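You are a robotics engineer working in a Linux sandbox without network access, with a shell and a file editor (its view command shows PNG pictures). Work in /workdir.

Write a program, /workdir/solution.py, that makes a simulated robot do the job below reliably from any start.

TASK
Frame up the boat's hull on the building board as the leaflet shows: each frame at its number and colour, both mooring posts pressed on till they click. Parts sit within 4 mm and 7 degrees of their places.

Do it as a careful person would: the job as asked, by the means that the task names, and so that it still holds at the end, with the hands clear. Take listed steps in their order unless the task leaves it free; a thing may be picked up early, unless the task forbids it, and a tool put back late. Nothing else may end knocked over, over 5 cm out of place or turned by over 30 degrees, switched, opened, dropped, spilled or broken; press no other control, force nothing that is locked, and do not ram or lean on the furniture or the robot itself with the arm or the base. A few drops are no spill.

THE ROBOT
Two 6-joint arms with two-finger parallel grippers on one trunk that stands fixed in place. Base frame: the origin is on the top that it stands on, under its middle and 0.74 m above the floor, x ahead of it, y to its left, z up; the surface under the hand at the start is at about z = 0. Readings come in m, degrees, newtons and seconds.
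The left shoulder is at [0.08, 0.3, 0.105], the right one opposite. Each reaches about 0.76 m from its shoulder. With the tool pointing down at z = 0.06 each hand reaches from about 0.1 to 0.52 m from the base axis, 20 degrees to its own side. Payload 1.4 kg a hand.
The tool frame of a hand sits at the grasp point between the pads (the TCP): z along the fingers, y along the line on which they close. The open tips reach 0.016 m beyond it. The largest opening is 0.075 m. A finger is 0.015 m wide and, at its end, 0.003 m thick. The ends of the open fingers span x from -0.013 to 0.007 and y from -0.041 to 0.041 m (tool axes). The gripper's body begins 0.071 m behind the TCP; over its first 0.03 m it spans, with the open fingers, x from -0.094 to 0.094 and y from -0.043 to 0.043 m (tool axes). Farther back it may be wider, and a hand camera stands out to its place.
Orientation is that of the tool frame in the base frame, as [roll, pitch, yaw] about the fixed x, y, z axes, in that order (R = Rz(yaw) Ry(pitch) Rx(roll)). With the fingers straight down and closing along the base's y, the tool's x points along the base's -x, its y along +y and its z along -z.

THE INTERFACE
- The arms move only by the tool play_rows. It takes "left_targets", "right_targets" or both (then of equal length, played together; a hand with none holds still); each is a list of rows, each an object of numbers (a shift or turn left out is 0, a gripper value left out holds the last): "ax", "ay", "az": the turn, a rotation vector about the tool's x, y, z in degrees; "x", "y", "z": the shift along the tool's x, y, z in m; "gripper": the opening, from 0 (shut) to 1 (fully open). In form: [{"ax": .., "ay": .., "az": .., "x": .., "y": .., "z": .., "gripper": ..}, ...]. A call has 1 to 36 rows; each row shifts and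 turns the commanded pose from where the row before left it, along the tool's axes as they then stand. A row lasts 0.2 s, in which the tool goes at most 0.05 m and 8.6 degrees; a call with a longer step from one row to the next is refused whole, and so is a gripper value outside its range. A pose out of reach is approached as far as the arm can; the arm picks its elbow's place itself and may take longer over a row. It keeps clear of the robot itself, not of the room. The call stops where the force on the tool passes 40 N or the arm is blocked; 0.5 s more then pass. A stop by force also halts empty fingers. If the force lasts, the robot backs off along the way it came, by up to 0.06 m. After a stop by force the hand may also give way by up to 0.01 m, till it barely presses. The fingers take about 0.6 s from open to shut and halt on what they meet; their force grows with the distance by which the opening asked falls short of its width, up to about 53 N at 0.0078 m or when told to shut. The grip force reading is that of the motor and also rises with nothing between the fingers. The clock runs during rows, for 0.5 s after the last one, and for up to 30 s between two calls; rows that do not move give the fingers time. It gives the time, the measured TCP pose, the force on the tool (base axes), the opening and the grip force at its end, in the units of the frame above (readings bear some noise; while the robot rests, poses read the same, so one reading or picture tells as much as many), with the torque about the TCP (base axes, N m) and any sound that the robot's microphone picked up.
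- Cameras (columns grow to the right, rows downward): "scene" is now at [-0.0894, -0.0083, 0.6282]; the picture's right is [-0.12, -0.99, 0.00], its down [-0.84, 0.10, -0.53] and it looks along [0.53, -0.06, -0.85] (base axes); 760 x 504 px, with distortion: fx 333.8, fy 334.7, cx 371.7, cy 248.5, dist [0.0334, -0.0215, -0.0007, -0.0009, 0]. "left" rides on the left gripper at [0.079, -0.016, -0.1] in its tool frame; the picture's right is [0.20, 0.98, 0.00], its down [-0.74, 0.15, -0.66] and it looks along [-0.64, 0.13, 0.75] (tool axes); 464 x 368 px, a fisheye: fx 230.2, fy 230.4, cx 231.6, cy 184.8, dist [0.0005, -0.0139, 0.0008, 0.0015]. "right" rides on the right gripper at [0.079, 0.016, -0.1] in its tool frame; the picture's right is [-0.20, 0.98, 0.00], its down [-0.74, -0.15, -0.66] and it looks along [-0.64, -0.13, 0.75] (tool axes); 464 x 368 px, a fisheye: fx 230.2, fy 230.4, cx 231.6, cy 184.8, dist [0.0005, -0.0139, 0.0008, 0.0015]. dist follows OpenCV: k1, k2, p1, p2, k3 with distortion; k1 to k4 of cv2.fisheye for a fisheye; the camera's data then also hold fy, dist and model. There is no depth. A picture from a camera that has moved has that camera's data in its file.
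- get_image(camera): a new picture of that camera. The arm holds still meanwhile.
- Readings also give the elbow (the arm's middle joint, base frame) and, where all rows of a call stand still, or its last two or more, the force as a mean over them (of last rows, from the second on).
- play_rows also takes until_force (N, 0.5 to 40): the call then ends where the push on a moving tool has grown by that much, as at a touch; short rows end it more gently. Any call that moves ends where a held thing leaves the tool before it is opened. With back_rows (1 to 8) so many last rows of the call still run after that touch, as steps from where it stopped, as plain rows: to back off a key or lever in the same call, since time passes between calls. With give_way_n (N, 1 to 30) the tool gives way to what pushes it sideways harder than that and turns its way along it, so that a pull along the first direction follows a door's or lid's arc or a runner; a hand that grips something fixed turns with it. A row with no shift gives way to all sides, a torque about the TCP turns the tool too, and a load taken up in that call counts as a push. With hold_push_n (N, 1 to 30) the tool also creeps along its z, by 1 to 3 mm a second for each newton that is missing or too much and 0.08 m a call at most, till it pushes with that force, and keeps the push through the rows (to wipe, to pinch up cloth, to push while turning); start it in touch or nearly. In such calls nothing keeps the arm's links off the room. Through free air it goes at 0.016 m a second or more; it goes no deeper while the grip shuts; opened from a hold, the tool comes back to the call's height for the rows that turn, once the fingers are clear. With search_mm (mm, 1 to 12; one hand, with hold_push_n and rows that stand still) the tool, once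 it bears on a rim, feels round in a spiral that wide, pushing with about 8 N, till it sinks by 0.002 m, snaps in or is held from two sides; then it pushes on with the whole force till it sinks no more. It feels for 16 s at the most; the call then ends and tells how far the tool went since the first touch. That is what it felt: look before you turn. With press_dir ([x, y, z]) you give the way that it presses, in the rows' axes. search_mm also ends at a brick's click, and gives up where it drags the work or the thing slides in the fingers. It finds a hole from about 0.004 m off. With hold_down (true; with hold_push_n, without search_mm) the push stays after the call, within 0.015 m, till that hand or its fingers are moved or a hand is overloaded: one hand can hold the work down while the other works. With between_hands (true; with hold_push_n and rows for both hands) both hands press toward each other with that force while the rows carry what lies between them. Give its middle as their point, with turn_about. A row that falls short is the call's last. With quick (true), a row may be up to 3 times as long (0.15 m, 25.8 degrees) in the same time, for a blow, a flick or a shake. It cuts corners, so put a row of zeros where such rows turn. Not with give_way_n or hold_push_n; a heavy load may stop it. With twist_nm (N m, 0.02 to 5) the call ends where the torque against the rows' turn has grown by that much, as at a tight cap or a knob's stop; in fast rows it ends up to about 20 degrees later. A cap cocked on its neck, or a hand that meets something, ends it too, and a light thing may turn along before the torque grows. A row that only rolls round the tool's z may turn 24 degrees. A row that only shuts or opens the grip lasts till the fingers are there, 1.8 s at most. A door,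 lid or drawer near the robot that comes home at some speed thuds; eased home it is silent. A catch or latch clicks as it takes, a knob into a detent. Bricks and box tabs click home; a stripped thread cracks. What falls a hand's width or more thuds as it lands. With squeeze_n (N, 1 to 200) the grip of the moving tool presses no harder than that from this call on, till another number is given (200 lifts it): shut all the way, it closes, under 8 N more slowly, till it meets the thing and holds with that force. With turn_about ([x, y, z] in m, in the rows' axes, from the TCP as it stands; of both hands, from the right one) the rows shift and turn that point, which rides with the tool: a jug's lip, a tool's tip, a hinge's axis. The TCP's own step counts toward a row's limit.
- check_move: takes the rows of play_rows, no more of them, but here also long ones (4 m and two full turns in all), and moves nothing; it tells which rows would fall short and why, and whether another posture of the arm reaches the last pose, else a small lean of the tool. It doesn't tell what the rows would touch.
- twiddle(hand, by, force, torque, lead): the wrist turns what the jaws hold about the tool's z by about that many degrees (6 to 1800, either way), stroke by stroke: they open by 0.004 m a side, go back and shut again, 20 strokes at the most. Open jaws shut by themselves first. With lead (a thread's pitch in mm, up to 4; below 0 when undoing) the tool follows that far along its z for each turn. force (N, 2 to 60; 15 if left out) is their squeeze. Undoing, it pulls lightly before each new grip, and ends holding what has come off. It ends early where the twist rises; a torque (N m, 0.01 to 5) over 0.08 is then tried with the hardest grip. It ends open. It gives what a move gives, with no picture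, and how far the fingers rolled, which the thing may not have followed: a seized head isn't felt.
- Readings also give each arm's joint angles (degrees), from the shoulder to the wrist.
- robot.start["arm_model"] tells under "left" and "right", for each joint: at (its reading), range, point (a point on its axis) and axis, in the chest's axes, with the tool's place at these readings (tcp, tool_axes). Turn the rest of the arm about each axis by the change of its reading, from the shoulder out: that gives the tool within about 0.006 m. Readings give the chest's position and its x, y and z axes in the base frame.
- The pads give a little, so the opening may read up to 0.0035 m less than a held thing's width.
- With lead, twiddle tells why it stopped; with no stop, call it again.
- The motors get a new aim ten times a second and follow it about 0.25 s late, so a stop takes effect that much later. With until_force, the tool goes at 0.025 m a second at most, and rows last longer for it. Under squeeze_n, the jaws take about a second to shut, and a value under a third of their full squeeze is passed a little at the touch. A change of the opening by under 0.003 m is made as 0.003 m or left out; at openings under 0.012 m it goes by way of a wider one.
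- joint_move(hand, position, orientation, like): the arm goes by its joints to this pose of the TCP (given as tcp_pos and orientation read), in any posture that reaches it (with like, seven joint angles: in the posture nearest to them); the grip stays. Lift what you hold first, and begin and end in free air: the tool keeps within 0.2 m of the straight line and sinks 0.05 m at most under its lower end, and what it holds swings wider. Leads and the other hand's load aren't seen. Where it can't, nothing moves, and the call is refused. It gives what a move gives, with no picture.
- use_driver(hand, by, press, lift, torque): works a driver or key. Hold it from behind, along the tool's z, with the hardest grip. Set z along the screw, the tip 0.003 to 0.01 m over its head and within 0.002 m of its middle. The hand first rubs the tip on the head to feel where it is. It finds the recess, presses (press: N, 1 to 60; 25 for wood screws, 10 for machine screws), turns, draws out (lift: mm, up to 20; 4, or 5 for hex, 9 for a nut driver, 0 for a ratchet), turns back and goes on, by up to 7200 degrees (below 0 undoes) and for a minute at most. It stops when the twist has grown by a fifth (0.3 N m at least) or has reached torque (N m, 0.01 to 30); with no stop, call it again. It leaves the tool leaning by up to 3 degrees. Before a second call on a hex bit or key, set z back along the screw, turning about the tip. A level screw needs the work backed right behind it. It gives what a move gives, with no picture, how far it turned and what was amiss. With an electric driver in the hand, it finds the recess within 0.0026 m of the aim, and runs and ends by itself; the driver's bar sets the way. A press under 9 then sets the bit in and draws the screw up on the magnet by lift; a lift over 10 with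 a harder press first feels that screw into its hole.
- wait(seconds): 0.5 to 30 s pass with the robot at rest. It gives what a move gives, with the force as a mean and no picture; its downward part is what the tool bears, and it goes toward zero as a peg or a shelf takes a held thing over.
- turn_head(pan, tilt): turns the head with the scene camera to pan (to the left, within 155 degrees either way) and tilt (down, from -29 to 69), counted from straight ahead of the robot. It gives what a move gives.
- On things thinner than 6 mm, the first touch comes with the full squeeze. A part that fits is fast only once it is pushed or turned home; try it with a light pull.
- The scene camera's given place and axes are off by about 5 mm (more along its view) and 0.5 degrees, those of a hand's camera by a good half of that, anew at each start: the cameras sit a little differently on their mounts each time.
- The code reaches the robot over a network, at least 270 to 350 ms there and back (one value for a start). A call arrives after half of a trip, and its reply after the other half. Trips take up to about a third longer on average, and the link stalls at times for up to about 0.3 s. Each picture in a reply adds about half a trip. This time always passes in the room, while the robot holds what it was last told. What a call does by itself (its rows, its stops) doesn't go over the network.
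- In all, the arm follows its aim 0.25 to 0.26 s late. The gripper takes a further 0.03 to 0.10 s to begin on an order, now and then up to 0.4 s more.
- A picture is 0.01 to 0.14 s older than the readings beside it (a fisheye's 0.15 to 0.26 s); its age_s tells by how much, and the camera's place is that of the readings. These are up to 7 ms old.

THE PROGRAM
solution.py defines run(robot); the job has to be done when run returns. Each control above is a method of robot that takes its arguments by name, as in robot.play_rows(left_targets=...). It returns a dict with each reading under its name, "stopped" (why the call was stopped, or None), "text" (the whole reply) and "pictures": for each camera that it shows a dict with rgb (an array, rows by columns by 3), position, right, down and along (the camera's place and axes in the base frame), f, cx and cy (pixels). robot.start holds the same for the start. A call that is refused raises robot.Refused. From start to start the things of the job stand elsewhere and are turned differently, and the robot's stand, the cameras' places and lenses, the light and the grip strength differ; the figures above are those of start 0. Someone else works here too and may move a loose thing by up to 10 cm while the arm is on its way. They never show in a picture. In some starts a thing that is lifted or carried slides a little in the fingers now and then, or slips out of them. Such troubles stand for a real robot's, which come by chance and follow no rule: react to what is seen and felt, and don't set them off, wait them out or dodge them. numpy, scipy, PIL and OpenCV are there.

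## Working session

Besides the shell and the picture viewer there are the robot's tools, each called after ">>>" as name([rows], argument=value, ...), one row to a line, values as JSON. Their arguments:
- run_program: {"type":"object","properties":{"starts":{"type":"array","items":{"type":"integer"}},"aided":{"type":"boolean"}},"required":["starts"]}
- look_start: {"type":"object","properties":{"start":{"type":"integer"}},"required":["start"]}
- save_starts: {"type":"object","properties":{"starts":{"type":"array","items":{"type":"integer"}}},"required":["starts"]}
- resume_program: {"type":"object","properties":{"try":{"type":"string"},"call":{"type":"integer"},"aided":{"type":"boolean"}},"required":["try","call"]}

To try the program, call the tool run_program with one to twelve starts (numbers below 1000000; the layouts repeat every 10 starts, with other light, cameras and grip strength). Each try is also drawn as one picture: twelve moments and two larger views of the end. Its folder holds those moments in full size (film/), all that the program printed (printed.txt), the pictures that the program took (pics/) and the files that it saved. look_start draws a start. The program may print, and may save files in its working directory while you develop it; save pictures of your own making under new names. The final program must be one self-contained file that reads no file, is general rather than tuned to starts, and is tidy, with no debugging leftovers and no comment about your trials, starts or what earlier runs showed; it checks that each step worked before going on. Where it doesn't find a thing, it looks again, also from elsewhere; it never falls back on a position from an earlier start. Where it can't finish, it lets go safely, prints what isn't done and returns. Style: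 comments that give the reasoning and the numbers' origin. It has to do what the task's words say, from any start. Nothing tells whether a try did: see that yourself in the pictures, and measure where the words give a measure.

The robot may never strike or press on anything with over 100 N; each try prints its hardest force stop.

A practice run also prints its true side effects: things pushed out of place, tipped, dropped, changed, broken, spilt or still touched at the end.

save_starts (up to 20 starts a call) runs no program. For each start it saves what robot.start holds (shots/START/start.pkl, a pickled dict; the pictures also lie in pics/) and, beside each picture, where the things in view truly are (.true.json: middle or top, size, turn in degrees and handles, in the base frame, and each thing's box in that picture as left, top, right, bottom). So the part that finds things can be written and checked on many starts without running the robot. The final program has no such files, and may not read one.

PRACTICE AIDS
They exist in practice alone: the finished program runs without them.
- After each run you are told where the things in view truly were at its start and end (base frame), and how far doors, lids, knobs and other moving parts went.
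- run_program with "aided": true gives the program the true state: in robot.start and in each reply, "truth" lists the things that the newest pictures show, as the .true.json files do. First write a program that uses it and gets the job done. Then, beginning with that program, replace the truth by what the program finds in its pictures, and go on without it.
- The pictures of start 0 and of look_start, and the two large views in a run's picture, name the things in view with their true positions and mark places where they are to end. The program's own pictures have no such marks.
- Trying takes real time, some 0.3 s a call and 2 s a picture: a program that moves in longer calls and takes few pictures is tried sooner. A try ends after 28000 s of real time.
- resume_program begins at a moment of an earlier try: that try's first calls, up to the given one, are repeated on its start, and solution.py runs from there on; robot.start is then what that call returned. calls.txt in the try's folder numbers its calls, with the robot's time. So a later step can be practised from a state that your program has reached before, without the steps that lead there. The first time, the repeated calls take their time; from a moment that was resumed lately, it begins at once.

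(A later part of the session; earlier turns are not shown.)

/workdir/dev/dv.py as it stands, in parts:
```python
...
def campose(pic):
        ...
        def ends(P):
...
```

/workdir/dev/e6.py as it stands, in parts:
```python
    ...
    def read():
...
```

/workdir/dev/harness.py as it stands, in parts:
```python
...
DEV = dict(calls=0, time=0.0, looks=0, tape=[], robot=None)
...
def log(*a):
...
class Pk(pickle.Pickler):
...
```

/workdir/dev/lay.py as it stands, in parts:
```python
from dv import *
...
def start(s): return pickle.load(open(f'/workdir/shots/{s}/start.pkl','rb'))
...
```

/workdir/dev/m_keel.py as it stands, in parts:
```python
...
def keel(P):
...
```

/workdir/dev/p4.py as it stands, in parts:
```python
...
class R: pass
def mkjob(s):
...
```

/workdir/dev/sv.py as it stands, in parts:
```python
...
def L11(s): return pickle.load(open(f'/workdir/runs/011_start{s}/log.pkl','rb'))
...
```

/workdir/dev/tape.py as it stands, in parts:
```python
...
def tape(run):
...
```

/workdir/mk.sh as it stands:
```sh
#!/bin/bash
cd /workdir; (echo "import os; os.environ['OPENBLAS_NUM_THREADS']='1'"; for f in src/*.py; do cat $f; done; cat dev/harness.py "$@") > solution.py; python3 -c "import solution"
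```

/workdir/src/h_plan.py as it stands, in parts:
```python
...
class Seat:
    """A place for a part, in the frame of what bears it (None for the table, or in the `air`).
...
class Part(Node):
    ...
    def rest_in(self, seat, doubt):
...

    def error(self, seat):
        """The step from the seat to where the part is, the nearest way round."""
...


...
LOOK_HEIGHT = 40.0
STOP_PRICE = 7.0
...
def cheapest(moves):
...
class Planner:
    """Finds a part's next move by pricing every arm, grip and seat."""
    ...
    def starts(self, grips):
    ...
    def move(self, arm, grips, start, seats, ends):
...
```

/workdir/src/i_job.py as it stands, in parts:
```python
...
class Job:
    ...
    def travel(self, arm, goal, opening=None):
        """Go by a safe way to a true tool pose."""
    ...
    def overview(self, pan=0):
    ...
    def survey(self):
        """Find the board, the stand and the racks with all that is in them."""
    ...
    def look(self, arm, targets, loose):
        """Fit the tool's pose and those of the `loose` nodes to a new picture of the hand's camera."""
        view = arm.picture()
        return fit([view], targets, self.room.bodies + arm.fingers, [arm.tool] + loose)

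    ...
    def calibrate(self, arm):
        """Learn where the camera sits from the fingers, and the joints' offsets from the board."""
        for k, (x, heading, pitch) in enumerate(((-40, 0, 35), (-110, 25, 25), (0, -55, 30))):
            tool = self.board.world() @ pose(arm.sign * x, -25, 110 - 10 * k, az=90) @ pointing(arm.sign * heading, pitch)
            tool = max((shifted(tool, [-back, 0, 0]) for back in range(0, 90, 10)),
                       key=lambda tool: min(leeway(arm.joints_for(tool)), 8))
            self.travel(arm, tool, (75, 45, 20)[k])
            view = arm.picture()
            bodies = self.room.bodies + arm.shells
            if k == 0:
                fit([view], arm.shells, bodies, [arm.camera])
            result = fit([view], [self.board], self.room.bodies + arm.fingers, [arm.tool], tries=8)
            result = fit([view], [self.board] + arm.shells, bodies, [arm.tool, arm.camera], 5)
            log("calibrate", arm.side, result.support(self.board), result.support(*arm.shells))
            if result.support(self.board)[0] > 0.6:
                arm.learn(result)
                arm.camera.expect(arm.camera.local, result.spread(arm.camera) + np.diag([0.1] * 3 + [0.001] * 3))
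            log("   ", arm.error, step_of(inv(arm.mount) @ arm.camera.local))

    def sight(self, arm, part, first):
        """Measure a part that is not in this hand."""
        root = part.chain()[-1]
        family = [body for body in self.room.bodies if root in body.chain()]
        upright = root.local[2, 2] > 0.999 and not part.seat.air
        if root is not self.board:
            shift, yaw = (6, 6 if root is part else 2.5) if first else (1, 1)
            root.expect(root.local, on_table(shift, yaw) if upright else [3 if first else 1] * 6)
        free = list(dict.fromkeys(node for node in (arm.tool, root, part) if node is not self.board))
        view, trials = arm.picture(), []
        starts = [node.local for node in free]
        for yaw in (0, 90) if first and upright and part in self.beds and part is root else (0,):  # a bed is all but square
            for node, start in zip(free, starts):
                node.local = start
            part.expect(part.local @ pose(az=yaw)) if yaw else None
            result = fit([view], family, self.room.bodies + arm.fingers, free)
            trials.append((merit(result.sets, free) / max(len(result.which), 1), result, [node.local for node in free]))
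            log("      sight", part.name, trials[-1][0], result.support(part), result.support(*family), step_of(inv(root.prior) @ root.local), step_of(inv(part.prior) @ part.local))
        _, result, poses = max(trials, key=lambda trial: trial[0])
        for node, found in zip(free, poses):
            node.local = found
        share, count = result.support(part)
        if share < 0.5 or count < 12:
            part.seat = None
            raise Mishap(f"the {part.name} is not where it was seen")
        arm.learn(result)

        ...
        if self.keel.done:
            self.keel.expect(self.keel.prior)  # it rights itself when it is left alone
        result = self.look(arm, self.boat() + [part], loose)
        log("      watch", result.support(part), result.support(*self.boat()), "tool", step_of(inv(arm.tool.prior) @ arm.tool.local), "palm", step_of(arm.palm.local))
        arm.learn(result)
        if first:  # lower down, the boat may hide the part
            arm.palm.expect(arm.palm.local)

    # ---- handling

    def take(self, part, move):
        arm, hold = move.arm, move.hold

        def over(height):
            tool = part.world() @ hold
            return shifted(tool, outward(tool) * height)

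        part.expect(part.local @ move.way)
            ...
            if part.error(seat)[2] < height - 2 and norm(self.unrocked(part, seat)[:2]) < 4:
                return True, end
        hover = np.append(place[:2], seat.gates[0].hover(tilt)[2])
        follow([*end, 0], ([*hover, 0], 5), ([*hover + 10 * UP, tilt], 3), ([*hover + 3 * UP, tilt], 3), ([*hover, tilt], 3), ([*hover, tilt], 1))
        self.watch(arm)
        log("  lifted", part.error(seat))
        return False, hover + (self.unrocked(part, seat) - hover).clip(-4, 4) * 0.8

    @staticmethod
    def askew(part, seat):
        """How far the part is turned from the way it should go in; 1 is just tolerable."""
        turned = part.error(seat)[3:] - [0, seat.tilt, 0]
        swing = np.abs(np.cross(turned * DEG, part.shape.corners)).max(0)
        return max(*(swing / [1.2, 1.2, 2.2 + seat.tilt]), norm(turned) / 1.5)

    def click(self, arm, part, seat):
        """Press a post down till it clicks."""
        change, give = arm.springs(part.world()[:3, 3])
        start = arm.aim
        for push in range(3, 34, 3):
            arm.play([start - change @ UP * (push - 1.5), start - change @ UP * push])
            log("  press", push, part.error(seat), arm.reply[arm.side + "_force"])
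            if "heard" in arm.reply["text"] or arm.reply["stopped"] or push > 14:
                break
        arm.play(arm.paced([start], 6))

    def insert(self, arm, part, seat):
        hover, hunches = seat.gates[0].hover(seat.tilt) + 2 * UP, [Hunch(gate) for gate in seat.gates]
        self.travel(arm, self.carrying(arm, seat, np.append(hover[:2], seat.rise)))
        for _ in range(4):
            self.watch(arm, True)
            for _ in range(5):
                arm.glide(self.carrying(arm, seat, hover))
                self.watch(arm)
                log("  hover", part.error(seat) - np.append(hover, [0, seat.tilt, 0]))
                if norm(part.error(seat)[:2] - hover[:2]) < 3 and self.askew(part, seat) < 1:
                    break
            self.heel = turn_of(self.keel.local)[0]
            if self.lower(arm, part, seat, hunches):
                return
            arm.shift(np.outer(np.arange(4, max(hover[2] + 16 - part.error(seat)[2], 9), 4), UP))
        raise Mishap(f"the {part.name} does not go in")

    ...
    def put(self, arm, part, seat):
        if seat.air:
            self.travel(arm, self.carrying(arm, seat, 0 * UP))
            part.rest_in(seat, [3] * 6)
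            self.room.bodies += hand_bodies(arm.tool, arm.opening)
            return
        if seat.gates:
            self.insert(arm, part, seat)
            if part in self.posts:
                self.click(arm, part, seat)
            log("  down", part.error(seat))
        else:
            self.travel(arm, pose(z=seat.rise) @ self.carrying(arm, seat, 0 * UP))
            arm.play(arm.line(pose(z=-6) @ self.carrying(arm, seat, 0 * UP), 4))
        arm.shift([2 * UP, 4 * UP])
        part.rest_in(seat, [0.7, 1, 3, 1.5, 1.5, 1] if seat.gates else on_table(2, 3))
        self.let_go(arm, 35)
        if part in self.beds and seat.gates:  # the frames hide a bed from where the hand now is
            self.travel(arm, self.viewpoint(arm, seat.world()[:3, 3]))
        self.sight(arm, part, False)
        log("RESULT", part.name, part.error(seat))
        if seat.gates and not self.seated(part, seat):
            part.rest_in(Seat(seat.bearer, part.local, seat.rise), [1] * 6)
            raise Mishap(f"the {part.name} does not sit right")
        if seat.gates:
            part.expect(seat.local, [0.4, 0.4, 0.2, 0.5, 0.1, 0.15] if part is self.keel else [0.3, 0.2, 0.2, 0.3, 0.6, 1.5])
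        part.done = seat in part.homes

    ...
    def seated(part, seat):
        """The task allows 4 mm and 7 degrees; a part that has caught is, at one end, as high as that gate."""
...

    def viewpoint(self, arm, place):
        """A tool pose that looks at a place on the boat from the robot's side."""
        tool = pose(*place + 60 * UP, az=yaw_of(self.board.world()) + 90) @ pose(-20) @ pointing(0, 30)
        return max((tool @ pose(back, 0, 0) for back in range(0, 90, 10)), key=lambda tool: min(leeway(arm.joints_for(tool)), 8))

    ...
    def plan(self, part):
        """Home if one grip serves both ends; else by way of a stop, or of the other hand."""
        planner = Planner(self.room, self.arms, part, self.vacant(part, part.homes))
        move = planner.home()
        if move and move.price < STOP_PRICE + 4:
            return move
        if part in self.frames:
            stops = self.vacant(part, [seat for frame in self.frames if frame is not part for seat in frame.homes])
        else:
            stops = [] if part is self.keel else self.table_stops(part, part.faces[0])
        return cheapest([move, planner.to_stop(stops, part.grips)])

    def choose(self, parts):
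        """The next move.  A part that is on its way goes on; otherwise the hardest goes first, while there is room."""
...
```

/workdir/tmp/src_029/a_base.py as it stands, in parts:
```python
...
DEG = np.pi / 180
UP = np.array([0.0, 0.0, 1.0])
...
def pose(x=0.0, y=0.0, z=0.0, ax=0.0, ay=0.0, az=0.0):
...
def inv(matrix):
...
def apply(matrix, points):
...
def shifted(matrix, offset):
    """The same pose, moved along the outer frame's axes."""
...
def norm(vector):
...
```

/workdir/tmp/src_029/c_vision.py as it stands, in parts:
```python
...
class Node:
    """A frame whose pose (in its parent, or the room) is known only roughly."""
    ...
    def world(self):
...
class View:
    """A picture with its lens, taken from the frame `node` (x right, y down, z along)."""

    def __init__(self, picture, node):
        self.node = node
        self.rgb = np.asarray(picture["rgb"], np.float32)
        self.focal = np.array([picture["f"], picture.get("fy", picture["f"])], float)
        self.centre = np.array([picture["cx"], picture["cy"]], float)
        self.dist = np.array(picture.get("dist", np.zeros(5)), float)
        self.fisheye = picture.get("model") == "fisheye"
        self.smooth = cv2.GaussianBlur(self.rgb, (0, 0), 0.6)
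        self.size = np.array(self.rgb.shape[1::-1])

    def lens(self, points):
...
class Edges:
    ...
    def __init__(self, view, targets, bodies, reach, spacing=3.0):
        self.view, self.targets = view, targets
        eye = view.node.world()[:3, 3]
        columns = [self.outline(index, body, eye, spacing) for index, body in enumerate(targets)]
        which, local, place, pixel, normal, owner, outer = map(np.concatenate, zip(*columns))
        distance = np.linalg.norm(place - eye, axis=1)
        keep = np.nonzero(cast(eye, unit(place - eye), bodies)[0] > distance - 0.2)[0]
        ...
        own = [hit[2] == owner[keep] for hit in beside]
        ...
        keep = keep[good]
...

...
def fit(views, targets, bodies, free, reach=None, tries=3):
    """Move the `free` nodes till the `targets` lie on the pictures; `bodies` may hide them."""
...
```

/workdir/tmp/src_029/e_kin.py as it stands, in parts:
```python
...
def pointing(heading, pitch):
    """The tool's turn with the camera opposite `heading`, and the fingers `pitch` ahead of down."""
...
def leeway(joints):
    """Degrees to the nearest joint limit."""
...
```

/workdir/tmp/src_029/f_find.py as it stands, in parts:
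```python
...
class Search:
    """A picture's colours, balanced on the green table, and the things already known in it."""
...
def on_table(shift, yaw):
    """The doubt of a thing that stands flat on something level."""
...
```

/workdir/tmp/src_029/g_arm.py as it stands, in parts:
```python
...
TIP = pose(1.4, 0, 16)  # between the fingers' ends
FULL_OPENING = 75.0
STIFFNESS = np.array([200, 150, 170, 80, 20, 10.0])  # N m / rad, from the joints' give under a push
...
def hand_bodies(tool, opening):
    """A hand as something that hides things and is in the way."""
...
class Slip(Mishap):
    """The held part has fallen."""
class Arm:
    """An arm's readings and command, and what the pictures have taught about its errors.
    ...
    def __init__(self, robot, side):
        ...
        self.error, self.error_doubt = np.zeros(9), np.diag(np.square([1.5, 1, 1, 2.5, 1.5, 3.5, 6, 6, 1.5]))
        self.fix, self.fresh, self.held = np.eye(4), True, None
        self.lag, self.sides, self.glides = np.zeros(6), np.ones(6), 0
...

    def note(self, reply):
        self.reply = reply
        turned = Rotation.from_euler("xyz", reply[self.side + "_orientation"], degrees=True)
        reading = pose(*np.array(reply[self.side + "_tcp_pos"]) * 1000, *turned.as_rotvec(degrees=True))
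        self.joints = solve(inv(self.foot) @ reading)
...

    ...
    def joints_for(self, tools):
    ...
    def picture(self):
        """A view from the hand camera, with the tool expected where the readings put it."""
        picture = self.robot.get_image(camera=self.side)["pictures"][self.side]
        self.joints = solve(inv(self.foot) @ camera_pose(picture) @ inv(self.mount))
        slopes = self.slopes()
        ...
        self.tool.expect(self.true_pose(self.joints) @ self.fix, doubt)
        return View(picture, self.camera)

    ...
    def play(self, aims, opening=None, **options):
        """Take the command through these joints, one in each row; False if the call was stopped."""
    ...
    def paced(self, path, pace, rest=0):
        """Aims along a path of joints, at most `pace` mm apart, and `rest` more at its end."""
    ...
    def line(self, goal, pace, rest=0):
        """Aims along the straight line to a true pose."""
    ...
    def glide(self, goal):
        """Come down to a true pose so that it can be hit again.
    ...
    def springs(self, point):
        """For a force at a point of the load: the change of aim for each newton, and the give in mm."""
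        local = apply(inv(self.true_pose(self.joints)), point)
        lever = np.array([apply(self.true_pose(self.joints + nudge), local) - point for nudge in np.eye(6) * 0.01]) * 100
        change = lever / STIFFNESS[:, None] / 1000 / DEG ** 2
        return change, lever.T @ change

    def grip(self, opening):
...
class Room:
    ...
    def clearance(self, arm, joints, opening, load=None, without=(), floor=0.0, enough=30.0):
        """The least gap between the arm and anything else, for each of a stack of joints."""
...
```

```bash
cd /workdir; free -m; for d in runs/011_start*; do ls --time-style=full-iso -l $d | grep -v "1970" | sed -n 2,3p | cut -c40- | tr '\n' ' '; stat -c '%w' $d; done; cd dev; cat > m1.py <<'E'
import resource
from p4 import *
print(resource.getrusage(0).ru_maxrss/1e3)
r=R();r.start=start(3);job=Job(r);print(resource.getrusage(0).ru_maxrss/1e3)
p=L11(3)[3]['pic'];job.overview=lambda pan=0:Search(View(p,Node(campose(p))))
job.survey();print(resource.getrusage(0).ru_maxrss/1e3)
job.choose(job.frames);job.choose(job.posts);print(resource.getrusage(0).ru_maxrss/1e3)
E
cd ..; ./mk.sh; cd dev; python3 m1.py; cat ck.py | head -30
```

```text
               total        used        free      shared  buff/cache   available
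Mem:            3984         339        3680          13         177        3645
Swap:              0           0           0
2-25 16:48:57.787210285 +0000 film 2-25 16:48:47.027209832 +0000 log.pkl 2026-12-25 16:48:01.987207932 +0000
2-25 16:48:06.099208105 +0000 film 2-25 16:47:54.779207628 +0000 log.pkl 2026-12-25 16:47:00.075205321 +0000
2-25 16:48:07.695208173 +0000 film 2-25 16:47:56.657660984 +0000 log.pkl 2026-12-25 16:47:01.139205365 +0000
2-25 16:48:56.959210250 +0000 film 2-25 16:48:46.115209793 +0000 log.pkl 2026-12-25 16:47:55.763207669 +0000
2-25 16:48:57.691210281 +0000 film 2-25 16:48:46.335209802 +0000 log.pkl 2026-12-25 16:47:59.231207816 +0000
2-25 16:49:29.467211622 +0000 film 2-25 16:49:20.800671737 +0000 log.pkl 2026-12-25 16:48:35.243209335 +0000
2-25 16:49:30.171211651 +0000 film 2-25 16:49:19.795370478 +0000 log.pkl 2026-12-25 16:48:36.339209381 +0000
2-25 16:48:04.739208048 +0000 film 2-25 16:47:53.491207574 +0000 log.pkl 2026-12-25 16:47:01.148620541 +0000
2-25 16:48:06.255944059 +0000 film 2-25 16:47:54.377768243 +0000 log.pkl 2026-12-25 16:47:00.391205334 +0000
2-25 16:49:00.283210391 +0000 film 2-25 16:48:49.779577809 +0000 log.pkl 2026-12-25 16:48:00.471207868 +0000
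102.724
111.076
291.964
291.964
# load checkpoints / replay looks offline
from tape import *
def log(*a): pass
import dv as _dv
for _f in sorted(glob.glob("/workdir/src/[i-z]_*.py")): exec(open(_f).read())
class Un(pickle.Unpickler):
    def persistent_load(self, n): return globals()[n]
def cks(run):
    d=glob.glob('/workdir/runs/*'+run)[-1]
    return sorted(glob.glob(d+'/ck_*.pkl'),key=lambda f:float(os.path.basename(f).split('_')[1]))
def job_of(f): return Un(open(f,'rb')).load()[0]
def viewof(job,arm,pic):
    j=solve(inv(arm.foot)@camera_pose(pic)@inv(arm.mount))
    tool=Node(arm.true_pose(j),[3,3,3,1,1,1]);return View(pic,Node(arm.camera.local,None,tool)),tool
```

```bash
cd /workdir; python3 - <<'E'
def sub(f,a,b,n=1):
    s=open(f).read(); assert s.count(a)==n,(f,a,s.count(a)); open(f,'w').write(s.replace(a,b))
# views carry their own hand
sub('src/c_vision.py','''    """A picture with its lens, taken from the frame `node` (x right, y down, z along)."""

    def __init__(self, picture, node):
        self.node = node
''','''    """A picture with its lens, taken from the frame `node` (x right, y down, z along) past the `fingers`."""

    def __init__(self, picture, node, fingers=()):
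        self.node, self.fingers = node, list(fingers)
''')
sub('src/c_vision.py','''        eye = view.node.world()[:3, 3]
        columns''','''        eye, bodies = view.node.world()[:3, 3], bodies + view.fingers
        columns''')
sub('src/g_arm.py','return View(picture, self.camera)','''return View(picture, self.camera, self.fingers)

    def snapshot(self):
        """A view that keeps its own pose when the arm moves on."""
        view = self.picture()
        tool = Node(self.tool.local, self.tool.doubt)
        view.node, view.fingers = Node(self.camera.local, None, tool), hand_bodies(tool, self.opening)[:2]
        return view''')
sub('src/g_arm.py','''        self.fix, self.fresh, self.held = np.eye(4), True, None''','''        self.fix, self.fresh, self.held, self.snapped = np.eye(4), True, None, False''')
sub('src/g_arm.py','''        self.reply = reply
''','''        self.reply = reply
        self.snapped |= "snap" in reply["text"]
''')
sub('src/g_arm.py','''        picture = self.robot.get_image(camera=self.side)["pictures"][self.side]
''','''        reply = self.robot.get_image(camera=self.side)
        picture = reply["pictures"][self.side]
        self.snapped |= "snap" in reply["text"]
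''')
J='src/i_job.py'
sub(J,'''        view = arm.picture()
        return fit([view], targets, self.room.bodies + arm.fingers, [arm.tool] + loose)''','''        return fit([arm.picture()], targets, self.room.bodies, [arm.tool] + loose)''')
sub(J,'''            bodies = self.room.bodies + arm.shells
            if k == 0:
                fit([view], arm.shells, bodies, [arm.camera])
            result = fit([view], [self.board], self.room.bodies + arm.fingers, [arm.tool], tries=8)
            result = fit([view], [self.board] + arm.shells, bodies, [arm.tool, arm.camera], 5)
''','''            view.fingers = arm.shells
            if k == 0:
                fit([view], arm.shells, self.room.bodies, [arm.camera])
            view.fingers = arm.fingers
            fit([view], [self.board], self.room.bodies, [arm.tool], tries=8)
            view.fingers = arm.shells
            result = fit([view], [self.board] + arm.shells, self.room.bodies, [arm.tool, arm.camera], 5)
''')
sub(J,'result = fit([view], family, self.room.bodies + arm.fingers, free)','result = fit([view], family, self.room.bodies, free)')
s=open(J).read()
a=s.index('    def click(self'); b=s.index('    def insert(')
s=s[:a]+'''    @staticmethod
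    def press(arm, point, most):
        """Push straight down at a point, harder and harder up to `most` newtons, till a post clicks."""
        change, start = arm.springs(point) @ UP, arm.aim
        for push in range(3, most + 1, 3):
            if arm.snapped or not arm.play([start - change * (push - 1.5), start - change * push]):
                break
            log("  press", push, arm.snapped, arm.reply[arm.side + "_force"])
        arm.play(arm.paced([start], 6))

    def thumb(self, arm, post):
        """Press a post that stands on its peg home with the shut fingers' ends."""
        upright = self.viewpoint(arm, post.world()[:3, 3], 20)

        def over(height):
            return shifted(upright, apply(post.world(), post.shape.high * UP) + height * UP - (upright @ TIP)[:3, 3])

        self.travel(arm, over(LOOK_HEIGHT), 0)
        for height in (12, 6, 6):
            self.sight(arm, post, False)
            arm.glide(over(height))
        arm.play(arm.line(over(-4), 3))
        self.press(arm, post.world()[:3, 3], 30)
        arm.play(arm.line(over(LOOK_HEIGHT), 10, 1), 40)

'''+s[b:]
open(J,'w').write(s)
sub(J,'''            self.insert(arm, part, seat)
            if part in self.posts:
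                self.click(arm, part, seat)
''','''            arm.snapped = False
            self.insert(arm, part, seat)
            if part in self.posts:
                self.press(arm, part.world()[:3, 3], 18)  # any harder, and it slides in the fingers
''')
sub(J,'''        part.rest_in(seat, [0.7, 1, 3, 1.5, 1.5, 1] if seat.gates else on_table(2, 3))
''','''        if not seat.gates:
            off = inv(seat.local) @ part.world()
            seat = Seat(None, shifted(seat.local, seat.local[:3, :3] @ off[:3, 3] * (1 - UP)), seat.rise)
        part.rest_in(seat, [0.7, 1, 3, 1.5, 1.5, 1] if seat.gates else on_table(2, 3))
''')
sub(J,'''            self.travel(arm, self.viewpoint(arm, seat.world()[:3, 3]))
        self.sight(arm, part, False)
''','''            self.travel(arm, self.viewpoint(arm, seat.world()[:3, 3], 30))
        self.sight(arm, part, not seat.gates)
        if part in self.posts and seat.gates and not arm.snapped and norm(part.error(seat)[:2]) < 4:
            self.thumb(arm, part)
            self.sight(arm, part, False)
''')
sub(J,'''        if seat.gates and not self.seated(part, seat):''','''        if seat.gates and not (self.seated(part, seat) and (arm.snapped or part not in self.posts)):''')
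sub(J,'''    def viewpoint(self, arm, place):''','''    def viewpoint(self, arm, place, pitch):''')
sub(J,'pose(-20) @ pointing(0, 30)','pose(-20) @ pointing(0, pitch)')
sub('src/g_arm.py','''        """For a force at a point of the load: the change of aim for each newton, and the give in mm."""''','''        """The change of aim that makes a force of one newton, along each axis, at a point of the load."""''')
sub('src/g_arm.py','''        change = lever / STIFFNESS[:, None] / 1000 / DEG ** 2
        return change, lever.T @ change''','''        return lever / STIFFNESS[:, None] / 1000 / DEG ** 2''')
sub(J,'''    # ---- handling
''','''    def views_of(self, place):
        """Pictures of a place from above and from two sides, by the arm that gets there more easily."""
        def viewpoints(arm):
            ahead = np.arctan2(*(place - arm.foot[:3, 3])[1::-1]) / DEG
            for heading, pitch in ((0, 0), (-70, 20), (70, 20)):
                # 30 mm to the camera's side of the fingers, the place shows clear of them.
                tools = np.array([pose(*place) @ pointing(ahead + heading * share, pitch + more) @ pose(-30, 0, -back)
                                  for more, share, back in itertools.product((0, 15, 30, 45), (1, 0.6), (105, 140))])
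                joints = arm.joints_for(tools)
                good = (leeway(joints) > 4) & (self.room.clearance(arm, joints, FULL_OPENING, floor=80) > 12)
                yield from [(k, tools[k]) for k in np.nonzero(good)[0][:1]]

        options = {arm: list(viewpoints(arm)) for arm in self.arms}
        arm = min(self.arms, key=lambda arm: sum(k - 20 for k, _ in options[arm]) - arm.sign * place[1] / 100)
        views = []
        for _, tool in options[arm]:
            self.travel(arm, tool, FULL_OPENING)
            views.append(arm.snapshot())
        return views

    # ---- handling
''')
sub(J,'if move and move.price < STOP_PRICE + 4:','if move and move.price < STOP_PRICE + 2:')
E
python3 - <<'E'
import pickle
T=[]
with open('/workdir/runs/020_start16/tape.pkl','rb') as f:
    while True:
        try:T.append(pickle.load(f))
        except EOFError:break
for t in T[-3:]:
    print(t[0],[x for x in t[2].get('truth',[]) if '8' in x['name']])
for t in T[::-1]:
    if t[2].get('truth'): print([x['name'] for x in t[2]['truth']]); print(t[2]['truth'][1]);break
E
python3 -c "
import json;d=json.load(open('/workdir/shots/0/pics/000_scene.true.json'));d=d if isinstance(d,list) else d['things']
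print([x['name'] for x in d]);print(d[3])"
```

```text
play_rows []
play_rows []
play_rows []
['plywood keel', 'hull frame', 'hull frame', 'hull frame', 'hull frame', 'hull frame', 'hull frame', 'hull frame', 'hull frame', 'motor bed', 'servo bed', 'ballast saddle', 'deck stringer', 'deck stringer', 'pointed foredeck', 'rounded afterdeck']
{'name': 'hull frame', 'centre': [0.17, -0.256, 0.04], 'size': [0.11, 0.004, 0.06], 'yaw': -84.0, 'tilt': 0, 'foot_top_z': [0.01, 0.07]}
['plywood keel', 'hull frame', 'hull frame', 'hull frame', 'hull frame', 'hull frame', 'hull frame', 'hull frame', 'hull frame', 'motor bed', 'servo bed', 'ballast saddle', 'deck stringer', 'deck stringer', 'pointed foredeck', 'rounded afterdeck']
{'name': 'hull frame', 'centre': [0.264, -0.238, 0.04], 'size': [0.086, 0.004, 0.06], 'yaw': -116.0, 'tilt': 0, 'foot_top_z': [0.01, 0.07], 'box': [445, 233, 489, 258]}
```

```bash
cd /workdir; cat > dev/hook_drop.py <<'E'
# experiment: data on fallen parts (starts >= 40 drop on purpose)
START = int(os.getcwd().split('start')[-1]) if 'start' in os.getcwd().split('/')[-1] else 0
def collect(job, arm, part):
    place = apply(part.world(), part.middle) * [1, 1, 0] + 30 * UP
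    held_at = part.world(); arm.held = None; part.parent = part.seat = None; part.local = held_at
    job.room.bodies.remove(part)
    arm.grip(75); arm.play(arm.line(pose(z=40) @ arm.tool.world(), 12))
    views = job.views_of(place)
    truth = [a.reply.get('truth') for a in job.arms]
    search = job.overview() if START < 40 or part in job.posts or DEV['n'] % 3 == 0 else None
    for a in job.arms: a.reply = {k: v for k, v in a.reply.items() if k != 'pictures'}
    for v in views + ([search.view] if search else []): v.rgb = v.rgb.astype(np.uint8); v.smooth = None
    with open('drop_%d.pkl' % DEV['n'], 'wb') as f: Pk(f).dump((job, part, place, views, search and search.view, DEV['calls']))
    log('COLLECTED', DEV['n'], part.name, place, len(views)); DEV['n'] += 1
    for g in job.steps + [job.parts]:
        if part in g: g.remove(part)
DEV['n'] = 0
_build = Job.build
def build(self):
    if START >= 40: return drops(self)
    for _ in range(4):
        try: return _build(self)
        except Slip:
            arm = next(a for a in self.arms if a.held); self.mishaps = 0
            collect(self, arm, arm.held)
Job.build = build
_play = Arm.play
def play(self, aims, opening=None, **kw):
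    if self.held and DEV.get('drop'):
        h, dx, dy = DEV.pop('drop'); top = pose(z=h) @ self.tool.world()
        _play(self, self.line(top, 10))
        if dx: _play(self, self.line(pose(dx, dy) @ top, 20))
        held, self.held = self.held, None
        _play(self, [self.aim] * 3, self.opening + 5); self.held = held
        raise Slip('dropped')
    return _play(self, aims, opening, **kw)
Arm.play = play
def drops(self):
    rng = np.random.default_rng(START)
    self.survey()
    for arm in self.arms: self.calibrate(arm)
    self.keel.rest_in(self.keel.seat, on_table(1.5, 0.3))
    order = [self.frames[k] for k in rng.permutation(8)[:6]] + [self.beds[k] for k in rng.permutation(3)[:2]] + self.posts + [self.decks[START % 2], self.stringers[START // 2 % 2], self.keel]
    for part in order:
        if not part.seat: continue
        try:
            for _ in range(2):
                pl = Planner(self.room, self.arms, part, part.homes); g = part.grips
                move = cheapest(pl.move(arm, g, st, part.homes, np.minimum(pl.ends[arm], 30) * (part is self.keel)) for arm, st in pl.starts(g).items())
                if move is None: log('NO GRIP', part.name); break
                h = part.seat.rise * rng.uniform(0.5, 1) if part in self.frames else rng.uniform(15, 70)
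                far = rng.random() < 0.25
                DEV['drop'] = (h + 40 * far, *(rng.normal(size=2) * 20 * far)); log('DROP', part.name, DEV['drop'])
                self.take(part, move)
        except Slip: collect(self, move.arm, part)
        except Mishap as e:
            log('MISHAP', e); move.arm.play(move.arm.line(pose(z=60) @ move.arm.tool.world(), 12))
E
./mk.sh dev/hook_drop.py; cat dev/dry.py | head -60; cd dev; python3 - <<'E'
from p4 import *
job=mkjob(3)
for p in job.parts[::3]:
    pl=apply(p.world(),p.middle)*[1,1,0]+30*UP
    class S(Exception):pass
    out=[]
    job.travel=lambda arm,tool,o:out.append((arm.side,tool[:3,3].round(),arm.joints_for(tool).round()))
    for a in job.arms:a.snapshot=lambda:None
    job.views_of(pl);print(p.name,pl.round());[print('   ',*o) for o in out]
E
```

```text
# load a checkpoint as the harness does and plan the next move (no robot)
import sys, pickle, os; sys.path.insert(0,'/workdir'); os.chdir('/workdir/tmp')
import solution as S
job,_,_=S.Un(open(sys.argv[1],'rb')).load(); job=S.refresh(job)
for g in job.steps:
    todo=[p for p in g if not p.done]
    if todo:
        part,m=job.choose(todo); print(part.name,m.arm.side,m.price); break
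keel [348. 205.  30.]
    left [376. 195. 135.] [-18.  24.  60.  97.  -0.  -0.]
    left [347. 212. 139.] [-14.   4.  83.  88. -19. -73.]
    left [343. 198. 139.] [-23.   4.  83.  88.  19.  73.]
frame 3 [ 309. -346.   30.]
    right [ 338. -351.  135.] [-10.  12.  75.  93.  -0.  -0.]
    right [ 308. -338.  139.] [ -5.  -7.  93.  88. -19. -74.]
    right [ 305. -353.  139.] [-16.  -7.  93.  88.  19.  74.]
frame 6 [ 355. -352.   30.]
    right [ 384. -357.  135.] [-10.  23.  61.  96.   0.   0.]
    right [ 353. -345.  139.] [ -6.   3.  84.  88. -19. -73.]
    right [ 351. -359.  139.] [-14.   3.  84.  88.  19.  73.]
servo bed [ 455. -410.   30.]
    right [ 456. -410.  139.] [-16.  28.  52.  85.   0.   0.]
    right [ 454. -402.  139.] [-12.  29.  51.  95. -19. -72.]
    right [ 450. -416.  139.] [-19.  29.  51.  95.  19.  72.]
first stringer [309. 201.  30.]
    left [337. 190. 135.] [-22.  15.  71.  94.   0.  -0.]
    left [309. 209. 139.] [-17.  -4.  90.  88. -19. -74.]
    left [304. 195. 139.] [-27.  -4.  90.  88.  19.  74.]
foredeck [ 594. -333.   30.]
    right [ 568. -332.  136.] [-4. 37. 41. 72.  0.  0.]
    right [ 569. -308.  133.] [  4.  41.  36.  79. -26. -44.]
    right [ 567. -355.  133.] [-11.  41.  36.  79.  26.  44.]
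```

>>> run_program(starts=[30,33,35,37,41,42,48,49], aided=true)

```text
start 30: the program ran to its end; ended at 1156 s after 618 calls; force stops 0; side effects: none; picture: runs/030_start30/film.png
truly, at the start (base frame, m): plywood keel middle [0.206, 0.085, 0.049], turned -108.0 degrees; hull frame middle [0.181, -0.198, 0.04], turned -116.0 degrees; hull frame middle [0.223, -0.218, 0.04], turned -116.0 degrees; hull frame middle [0.264, -0.238, 0.04], turned -116.0 degrees; hull frame middle [0.306, -0.258, 0.04], turned -116.0 degrees; hull frame middle [0.216, -0.42, 0.04], turned -83.0 degrees; hull frame middle [0.261, -0.414, 0.04], turned -83.0 degrees; hull frame middle [0.307, -0.408, 0.04], turned -83.0 degrees; hull frame middle [0.353, -0.402, 0.04], turned -83.0 degrees; motor bed middle [0.267, -0.535, 0.016], turned -71.0 degrees; servo bed middle [0.419, -0.482, 0.016], turned -74.0 degrees; ballast saddle middle [0.434, -0.553, 0.012], turned -116.0 degrees; deck stringer middle [0.132, 0.113, 0.023], turned -108.0 degrees; deck stringer middle [0.168, 0.095, 0.023], turned -108.0 degrees; pointed foredeck middle [0.55, -0.379, 0.008], turned -99.0 degrees; rounded afterdeck middle [0.341, 0.298, 0.008], turned -83.0 degrees
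truly, at the end (base frame, m): plywood keel middle [0.439, -0.059, 0.059], turned -90.0 degrees; hull frame middle [0.439, -0.071, 0.054], turned 0.0 degrees; hull frame middle [0.439, 0.089, 0.054], turned -2.0 degrees; hull frame middle [0.439, -0.151, 0.054], turned -180.0 degrees; hull frame middle [0.439, -0.031, 0.054], turned 180.0 degrees; hull frame middle [0.439, 0.05, 0.054], turned 0.0 degrees; hull frame middle [0.439, -0.191, 0.054], turned -2.0 degrees; hull frame middle [0.439, 0.009, 0.054], turned 0.0 degrees; hull frame middle [0.439, -0.11, 0.054], turned 0.0 degrees; motor bed middle [0.439, -0.052, 0.062], turned 90.0 degrees; servo bed middle [0.439, -0.01, 0.061], turned 90.0 degrees; ballast saddle middle [0.439, -0.091, 0.058], turned 90.0 degrees; deck stringer middle [0.463, -0.052, 0.079], turned -90.0 degrees; deck stringer middle [0.415, -0.05, 0.079], turned -90.0 degrees; pointed foredeck middle [0.439, -0.204, 0.092], turned -91.0 degrees; rounded afterdeck middle [0.439, 0.094, 0.092], turned -89.0 degrees

start 33: the program ran to its end; ended at 1333 s after 684 calls; force stops 0; side effects: none; picture: runs/030_start33/film.png
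truly, at the start (base frame, m): plywood keel middle [0.339, 0.197, 0.049], turned -89.0 degrees; hull frame middle [0.235, -0.214, 0.04], turned -84.0 degrees; hull frame middle [0.281, -0.209, 0.04], turned -84.0 degrees; hull frame middle [0.327, -0.204, 0.04], turned -84.0 degrees; hull frame middle [0.373, -0.2, 0.04], turned -84.0 degrees; hull frame middle [0.206, -0.336, 0.04], turned -98.0 degrees; hull frame middle [0.252, -0.342, 0.04], turned -98.0 degrees; hull frame middle [0.297, -0.349, 0.04], turned -98.0 degrees; hull frame middle [0.343, -0.355, 0.04], turned -98.0 degrees; motor bed middle [0.355, -0.493, 0.016], turned -119.0 degrees; servo bed middle [0.44, -0.413, 0.016], turned -89.0 degrees; ballast saddle middle [0.435, -0.476, 0.012], turned -124.0 degrees; deck stringer middle [0.259, 0.2, 0.023], turned -89.0 degrees; deck stringer middle [0.3, 0.194, 0.023], turned -89.0 degrees; pointed foredeck middle [0.578, -0.338, 0.008], turned -122.0 degrees; rounded afterdeck middle [0.519, 0.304, 0.008], turned -74.0 degrees
truly, at the end (base frame, m): plywood keel middle [0.489, -0.009, 0.059], turned -90.0 degrees; hull frame middle [0.489, -0.02, 0.054], turned 180.0 degrees; hull frame middle [0.489, 0.14, 0.054], turned 0.0 degrees; hull frame middle [0.489, -0.1, 0.054], turned -180.0 degrees; hull frame middle [0.489, 0.02, 0.054], turned -180.0 degrees; hull frame middle [0.489, 0.1, 0.054], turned -1.0 degrees; hull frame middle [0.489, -0.14, 0.054], turned 0.0 degrees; hull frame middle [0.489, 0.06, 0.054], turned 0.0 degrees; hull frame middle [0.489, -0.06, 0.054], turned 0.0 degrees; motor bed middle [0.489, -0.002, 0.062], turned 90.0 degrees; servo bed middle [0.489, 0.039, 0.061], turned 90.0 degrees; ballast saddle middle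 [0.489, -0.04, 0.058], turned -90.0 degrees; deck stringer middle [0.513, -0.001, 0.079], turned -90.0 degrees; deck stringer middle [0.465, 0.0, 0.079], turned -90.0 degrees; pointed foredeck middle [0.489, -0.154, 0.092], turned -92.0 degrees; rounded afterdeck middle [0.489, 0.144, 0.092], turned -89.0 degrees

start 35: the program ran to its end; ended at 32 s after 8 calls; force stops 0; side effects: none; picture: runs/030_start35/film.png
truly, at the start (base frame, m): plywood keel middle [0.275, 0.215, 0.049], turned -72.0 degrees; hull frame middle [0.173, -0.203, 0.04], turned -83.0 degrees; hull frame middle [0.219, -0.197, 0.04], turned -83.0 degrees; hull frame middle [0.264, -0.191, 0.04], turned -83.0 degrees; hull frame middle [0.31, -0.186, 0.04], turned -83.0 degrees; hull frame middle [0.287, -0.351, 0.04], turned -90.0 degrees; hull frame middle [0.333, -0.351, 0.04], turned -90.0 degrees; hull frame middle [0.379, -0.351, 0.04], turned -90.0 degrees; hull frame middle [0.425, -0.351, 0.04], turned -90.0 degrees; motor bed middle [0.304, -0.443, 0.016], turned -64.0 degrees; servo bed middle [0.428, -0.478, 0.016], turned -88.0 degrees; ballast saddle middle [0.53, -0.437, 0.012], turned -76.0 degrees; deck stringer middle [0.199, 0.193, 0.023], turned -72.0 degrees; deck stringer middle [0.239, 0.2, 0.023], turned -72.0 degrees; pointed foredeck middle [0.613, -0.337, 0.008], turned -82.0 degrees; rounded afterdeck middle [0.586, 0.319, 0.008], turned -99.0 degrees
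truly, at the end (base frame, m): plywood keel middle [0.275, 0.215, 0.049], turned -72.0 degrees; hull frame middle [0.173, -0.203, 0.04], turned -83.0 degrees; hull frame middle [0.219, -0.197, 0.04], turned -83.0 degrees; hull frame middle [0.264, -0.191, 0.04], turned -83.0 degrees; hull frame middle [0.31, -0.186, 0.04], turned -83.0 degrees; hull frame middle [0.287, -0.351, 0.04], turned -90.0 degrees; hull frame middle [0.333, -0.351, 0.04], turned -90.0 degrees; hull frame middle [0.379, -0.351, 0.04], turned -90.0 degrees; hull frame middle [0.425, -0.351, 0.04], turned -90.0 degrees; motor bed middle [0.304, -0.443, 0.016], turned -64.0 degrees; servo bed middle [0.428, -0.478, 0.016], turned -88.0 degrees; ballast saddle middle [0.53, -0.437, 0.012], turned -76.0 degrees; deck stringer middle [0.199, 0.193, 0.023], turned -72.0 degrees; deck stringer middle [0.239, 0.2, 0.023], turned -72.0 degrees; pointed foredeck middle [0.613, -0.337, 0.008], turned -82.0 degrees; rounded afterdeck middle [0.586, 0.319, 0.008], turned -99.0 degrees
CRASH Mishap('the left arm was stopped on its way (None)')

start 37: the program ran to its end; ended at 1088 s after 574 calls; force stops 0; side effects: none; picture: runs/030_start37/film.png
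truly, at the start (base frame, m): plywood keel middle [0.289, 0.205, 0.049], turned -100.0 degrees; hull frame middle [0.166, -0.201, 0.04], turned -120.0 degrees; hull frame middle [0.206, -0.224, 0.04], turned -120.0 degrees; hull frame middle [0.246, -0.246, 0.04], turned -120.0 degrees; hull frame middle [0.286, -0.269, 0.04], turned -120.0 degrees; hull frame middle [0.158, -0.41, 0.04], turned -87.0 degrees; hull frame middle [0.204, -0.408, 0.04], turned -87.0 degrees; hull frame middle [0.25, -0.406, 0.04], turned -87.0 degrees; hull frame middle [0.296, -0.404, 0.04], turned -87.0 degrees; motor bed middle [0.146, -0.493, 0.016], turned -82.0 degrees; servo bed middle [0.305, -0.516, 0.016], turned -118.0 degrees; ballast saddle middle [0.44, -0.47, 0.012], turned -101.0 degrees; deck stringer middle [0.212, 0.222, 0.023], turned -100.0 degrees; deck stringer middle [0.25, 0.209, 0.023], turned -100.0 degrees; pointed foredeck middle [0.413, -0.365, 0.008], turned -85.0 degrees; rounded afterdeck middle [0.463, 0.271, 0.008], turned -55.0 degrees
truly, at the end (base frame, m): plywood keel middle [0.439, -0.059, 0.059], turned -90.0 degrees; hull frame middle [0.439, -0.071, 0.054], turned 0.0 degrees; hull frame middle [0.439, 0.09, 0.054], turned -1.0 degrees; hull frame middle [0.439, -0.15, 0.054], turned -180.0 degrees; hull frame middle [0.439, -0.031, 0.054], turned 180.0 degrees; hull frame middle [0.439, 0.05, 0.054], turned 0.0 degrees; hull frame middle [0.439, -0.19, 0.054], turned 0.0 degrees; hull frame middle [0.439, 0.01, 0.054], turned 1.0 degrees; hull frame middle [0.439, -0.111, 0.054], turned 0.0 degrees; motor bed middle [0.439, -0.051, 0.062], turned 90.0 degrees; servo bed middle [0.439, -0.01, 0.062], turned 91.0 degrees; ballast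 saddle middle [0.439, -0.09, 0.058], turned 90.0 degrees; deck stringer middle [0.463, -0.051, 0.079], turned -90.0 degrees; deck stringer middle [0.415, -0.051, 0.079], turned -90.0 degrees; pointed foredeck middle [0.448, -0.362, 0.008], turned -82.0 degrees; rounded afterdeck middle [0.44, 0.094, 0.092], turned -88.0 degrees

start 41: the program ran to its end; ended at 586 s after 278 calls; force stops 0; side effects: none; picture: runs/030_start41/film.png
truly, at the start (base frame, m): plywood keel middle [0.351, 0.214, 0.049], turned -77.0 degrees; hull frame middle [0.219, -0.191, 0.04], turned -84.0 degrees; hull frame middle [0.265, -0.186, 0.04], turned -84.0 degrees; hull frame middle [0.311, -0.181, 0.04], turned -84.0 degrees; hull frame middle [0.356, -0.177, 0.04], turned -84.0 degrees; hull frame middle [0.298, -0.351, 0.04], turned -75.0 degrees; hull frame middle [0.343, -0.339, 0.04], turned -75.0 degrees; hull frame middle [0.387, -0.327, 0.04], turned -75.0 degrees; hull frame middle [0.432, -0.315, 0.04], turned -75.0 degrees; motor bed middle [0.233, -0.48, 0.016], turned -94.0 degrees; servo bed middle [0.397, -0.485, 0.016], turned -124.0 degrees; ballast saddle middle [0.47, -0.463, 0.012], turned -94.0 degrees; deck stringer middle [0.273, 0.199, 0.023], turned -77.0 degrees; deck stringer middle [0.313, 0.203, 0.023], turned -77.0 degrees; pointed foredeck middle [0.547, -0.333, 0.008], turned -106.0 degrees; rounded afterdeck middle [0.606, 0.319, 0.008], turned -115.0 degrees
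truly, at the end (base frame, m): plywood keel middle [0.351, 0.214, 0.049], turned -77.0 degrees; hull frame middle [0.224, -0.187, 0.04], turned -85.0 degrees; hull frame middle [0.27, -0.184, 0.04], turned -85.0 degrees; hull frame middle [0.316, -0.181, 0.04], turned -85.0 degrees; hull frame middle [0.362, -0.176, 0.04], turned -84.0 degrees; hull frame middle [0.304, -0.352, 0.04], turned -75.0 degrees; hull frame middle [0.347, -0.338, 0.04], turned -75.0 degrees; hull frame middle [0.391, -0.333, 0.051], turned -76.0 degrees; hull frame middle [0.438, -0.305, 0.051], turned -75.0 degrees; motor bed middle [0.233, -0.48, 0.016], turned -94.0 degrees; servo bed middle [0.397, -0.485, 0.016], turned -124.0 degrees; ballast saddle middle [0.473, -0.464, 0.012], turned -94.0 degrees; deck stringer middle [0.274, 0.199, 0.023], turned -77.0 degrees; deck stringer middle [0.318, 0.191, 0.023], turned -78.0 degrees; pointed foredeck middle [0.632, -0.326, 0.008], turned -119.0 degrees; rounded afterdeck middle [0.606, 0.319, 0.008], turned -115.0 degrees

start 42: the program ran to its end; ended at 590 s after 282 calls; force stops 0; side effects: none; picture: runs/030_start42/film.png
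truly, at the start (base frame, m): plywood keel middle [0.356, 0.266, 0.049], turned -100.0 degrees; hull frame middle [0.239, -0.227, 0.04], turned -76.0 degrees; hull frame middle [0.284, -0.217, 0.04], turned -76.0 degrees; hull frame middle [0.328, -0.206, 0.04], turned -76.0 degrees; hull frame middle [0.373, -0.195, 0.04], turned -76.0 degrees; hull frame middle [0.258, -0.358, 0.04], turned -84.0 degrees; hull frame middle [0.304, -0.353, 0.04], turned -84.0 degrees; hull frame middle [0.35, -0.348, 0.04], turned -84.0 degrees; hull frame middle [0.396, -0.343, 0.04], turned -84.0 degrees; motor bed middle [0.27, -0.457, 0.016], turned -94.0 degrees; servo bed middle [0.375, -0.444, 0.016], turned -54.0 degrees; ballast saddle middle [0.449, -0.504, 0.012], turned -119.0 degrees; deck stringer middle [0.279, 0.283, 0.023], turned -100.0 degrees; deck stringer middle [0.318, 0.27, 0.023], turned -100.0 degrees; pointed foredeck middle [0.582, -0.337, 0.008], turned -85.0 degrees; rounded afterdeck middle [0.518, 0.318, 0.008], turned -54.0 degrees
truly, at the end (base frame, m): plywood keel middle [0.321, 0.276, 0.031], turned -100.0 degrees; hull frame middle [0.217, -0.232, 0.014], turned -76.0 degrees; hull frame middle [0.291, -0.215, 0.04], turned -76.0 degrees; hull frame middle [0.334, -0.202, 0.041], turned -76.0 degrees; hull frame middle [0.359, -0.198, 0.038], turned -77.0 degrees; hull frame middle [0.261, -0.356, 0.04], turned -84.0 degrees; hull frame middle [0.286, -0.354, 0.039], turned -84.0 degrees; hull frame middle [0.354, -0.345, 0.04], turned -84.0 degrees; hull frame middle [0.4, -0.344, 0.04], turned -84.0 degrees; motor bed middle [0.27, -0.459, 0.016], turned -94.0 degrees; servo bed middle [0.374, -0.445, 0.016], turned -48.0 degrees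; ballast saddle middle [0.449, -0.504, 0.012], turned -119.0 degrees; deck stringer middle [0.283, 0.287, 0.023], turned -100.0 degrees; deck stringer middle [0.318, 0.27, 0.023], turned -100.0 degrees; pointed foredeck middle [0.582, -0.337, 0.008], turned -85.0 degrees; rounded afterdeck middle [0.52, 0.318, 0.008], turned -54.0 degrees

start 48: the program ran to its end; ended at 664 s after 309 calls; force stops 0; side effects: none; picture: runs/030_start48/film.png
truly, at the start (base frame, m): plywood keel middle [0.297, 0.38, 0.049], turned -81.0 degrees; hull frame middle [0.135, 0.046, 0.04], turned -77.0 degrees; hull frame middle [0.18, 0.056, 0.04], turned -77.0 degrees; hull frame middle [0.224, 0.066, 0.04], turned -77.0 degrees; hull frame middle [0.269, 0.076, 0.04], turned -77.0 degrees; hull frame middle [0.217, -0.182, 0.04], turned -83.0 degrees; hull frame middle [0.263, -0.177, 0.04], turned -83.0 degrees; hull frame middle [0.309, -0.171, 0.04], turned -83.0 degrees; hull frame middle [0.354, -0.166, 0.04], turned -83.0 degrees; motor bed middle [0.212, -0.296, 0.016], turned -102.0 degrees; servo bed middle [0.344, -0.289, 0.016], turned -96.0 degrees; ballast saddle middle [0.426, -0.304, 0.012], turned -62.0 degrees; deck stringer middle [0.219, 0.371, 0.023], turned -81.0 degrees; deck stringer middle [0.259, 0.371, 0.023], turned -81.0 degrees; pointed foredeck middle [0.561, -0.172, 0.008], turned -70.0 degrees; rounded afterdeck middle [0.427, 0.464, 0.008], turned -101.0 degrees
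truly, at the end (base frame, m): plywood keel middle [0.223, 0.369, 0.021], turned -82.0 degrees; hull frame middle [0.132, 0.068, 0.04], turned -77.0 degrees; hull frame middle [0.181, 0.056, 0.04], turned -77.0 degrees; hull frame middle [0.22, 0.152, 0.013], turned -11.0 degrees; hull frame middle [0.27, 0.088, 0.04], turned -77.0 degrees; hull frame middle [0.223, -0.181, 0.04], turned -84.0 degrees; hull frame middle [0.27, -0.178, 0.04], turned -83.0 degrees; hull frame middle [0.294, -0.17, 0.04], turned -83.0 degrees; hull frame middle [0.36, -0.163, 0.04], turned -84.0 degrees; motor bed middle [0.195, -0.285, 0.016], turned -102.0 degrees; servo bed middle [0.344, -0.289, 0.016], turned -96.0 degrees; ballast saddle middle [0.428, -0.306, 0.012], turned -63.0 degrees; deck stringer middle [0.215, 0.37, 0.023], turned -81.0 degrees; deck stringer middle [0.261, 0.371, 0.023], turned -83.0 degrees; pointed foredeck middle [0.561, -0.172, 0.008], turned -70.0 degrees; rounded afterdeck middle [0.43, 0.466, 0.008], turned -101.0 degrees

start 49: the program ran to its end; ended at 691 s after 317 calls; force stops 0; side effects: none; picture: runs/030_start49/film.png
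truly, at the start (base frame, m): plywood keel middle [0.257, 0.219, 0.049], turned -78.0 degrees; hull frame middle [0.152, -0.141, 0.04], turned -103.0 degrees; hull frame middle [0.197, -0.152, 0.04], turned -103.0 degrees; hull frame middle [0.241, -0.162, 0.04], turned -103.0 degrees; hull frame middle [0.286, -0.173, 0.04], turned -103.0 degrees; hull frame middle [0.187, -0.345, 0.04], turned -87.0 degrees; hull frame middle [0.233, -0.343, 0.04], turned -87.0 degrees; hull frame middle [0.278, -0.341, 0.04], turned -87.0 degrees; hull frame middle [0.324, -0.339, 0.04], turned -87.0 degrees; motor bed middle [0.34, -0.478, 0.016], turned -60.0 degrees; servo bed middle [0.417, -0.413, 0.016], turned -112.0 degrees; ballast saddle middle [0.458, -0.479, 0.012], turned -94.0 degrees; deck stringer middle [0.179, 0.206, 0.023], turned -78.0 degrees; deck stringer middle [0.22, 0.208, 0.023], turned -78.0 degrees; pointed foredeck middle [0.506, -0.311, 0.008], turned -80.0 degrees; rounded afterdeck middle [0.528, 0.299, 0.008], turned -119.0 degrees
truly, at the end (base frame, m): plywood keel middle [0.189, 0.203, 0.031], turned -73.0 degrees; hull frame middle [0.127, -0.139, 0.014], turned -108.0 degrees; hull frame middle [0.202, -0.153, 0.04], turned -104.0 degrees; hull frame middle [0.247, -0.163, 0.04], turned -104.0 degrees; hull frame middle [0.309, -0.127, 0.043], turned -103.0 degrees; hull frame middle [0.192, -0.345, 0.04], turned -88.0 degrees; hull frame middle [0.237, -0.344, 0.04], turned -87.0 degrees; hull frame middle [0.283, -0.341, 0.04], turned -87.0 degrees; hull frame middle [0.351, -0.335, 0.016], turned -87.0 degrees; motor bed middle [0.358, -0.478, 0.016], turned -60.0 degrees; servo bed middle [0.418, -0.414, 0.016], turned -112.0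 degrees; ballast saddle middle [0.458, -0.479, 0.012], turned -94.0 degrees; deck stringer middle [0.182, 0.205, 0.023], turned -78.0 degrees; deck stringer middle [0.218, 0.204, 0.023], turned -78.0 degrees; pointed foredeck middle [0.509, -0.315, 0.008], turned -81.0 degrees; rounded afterdeck middle [0.528, 0.299, 0.008], turned -119.0 degrees
```

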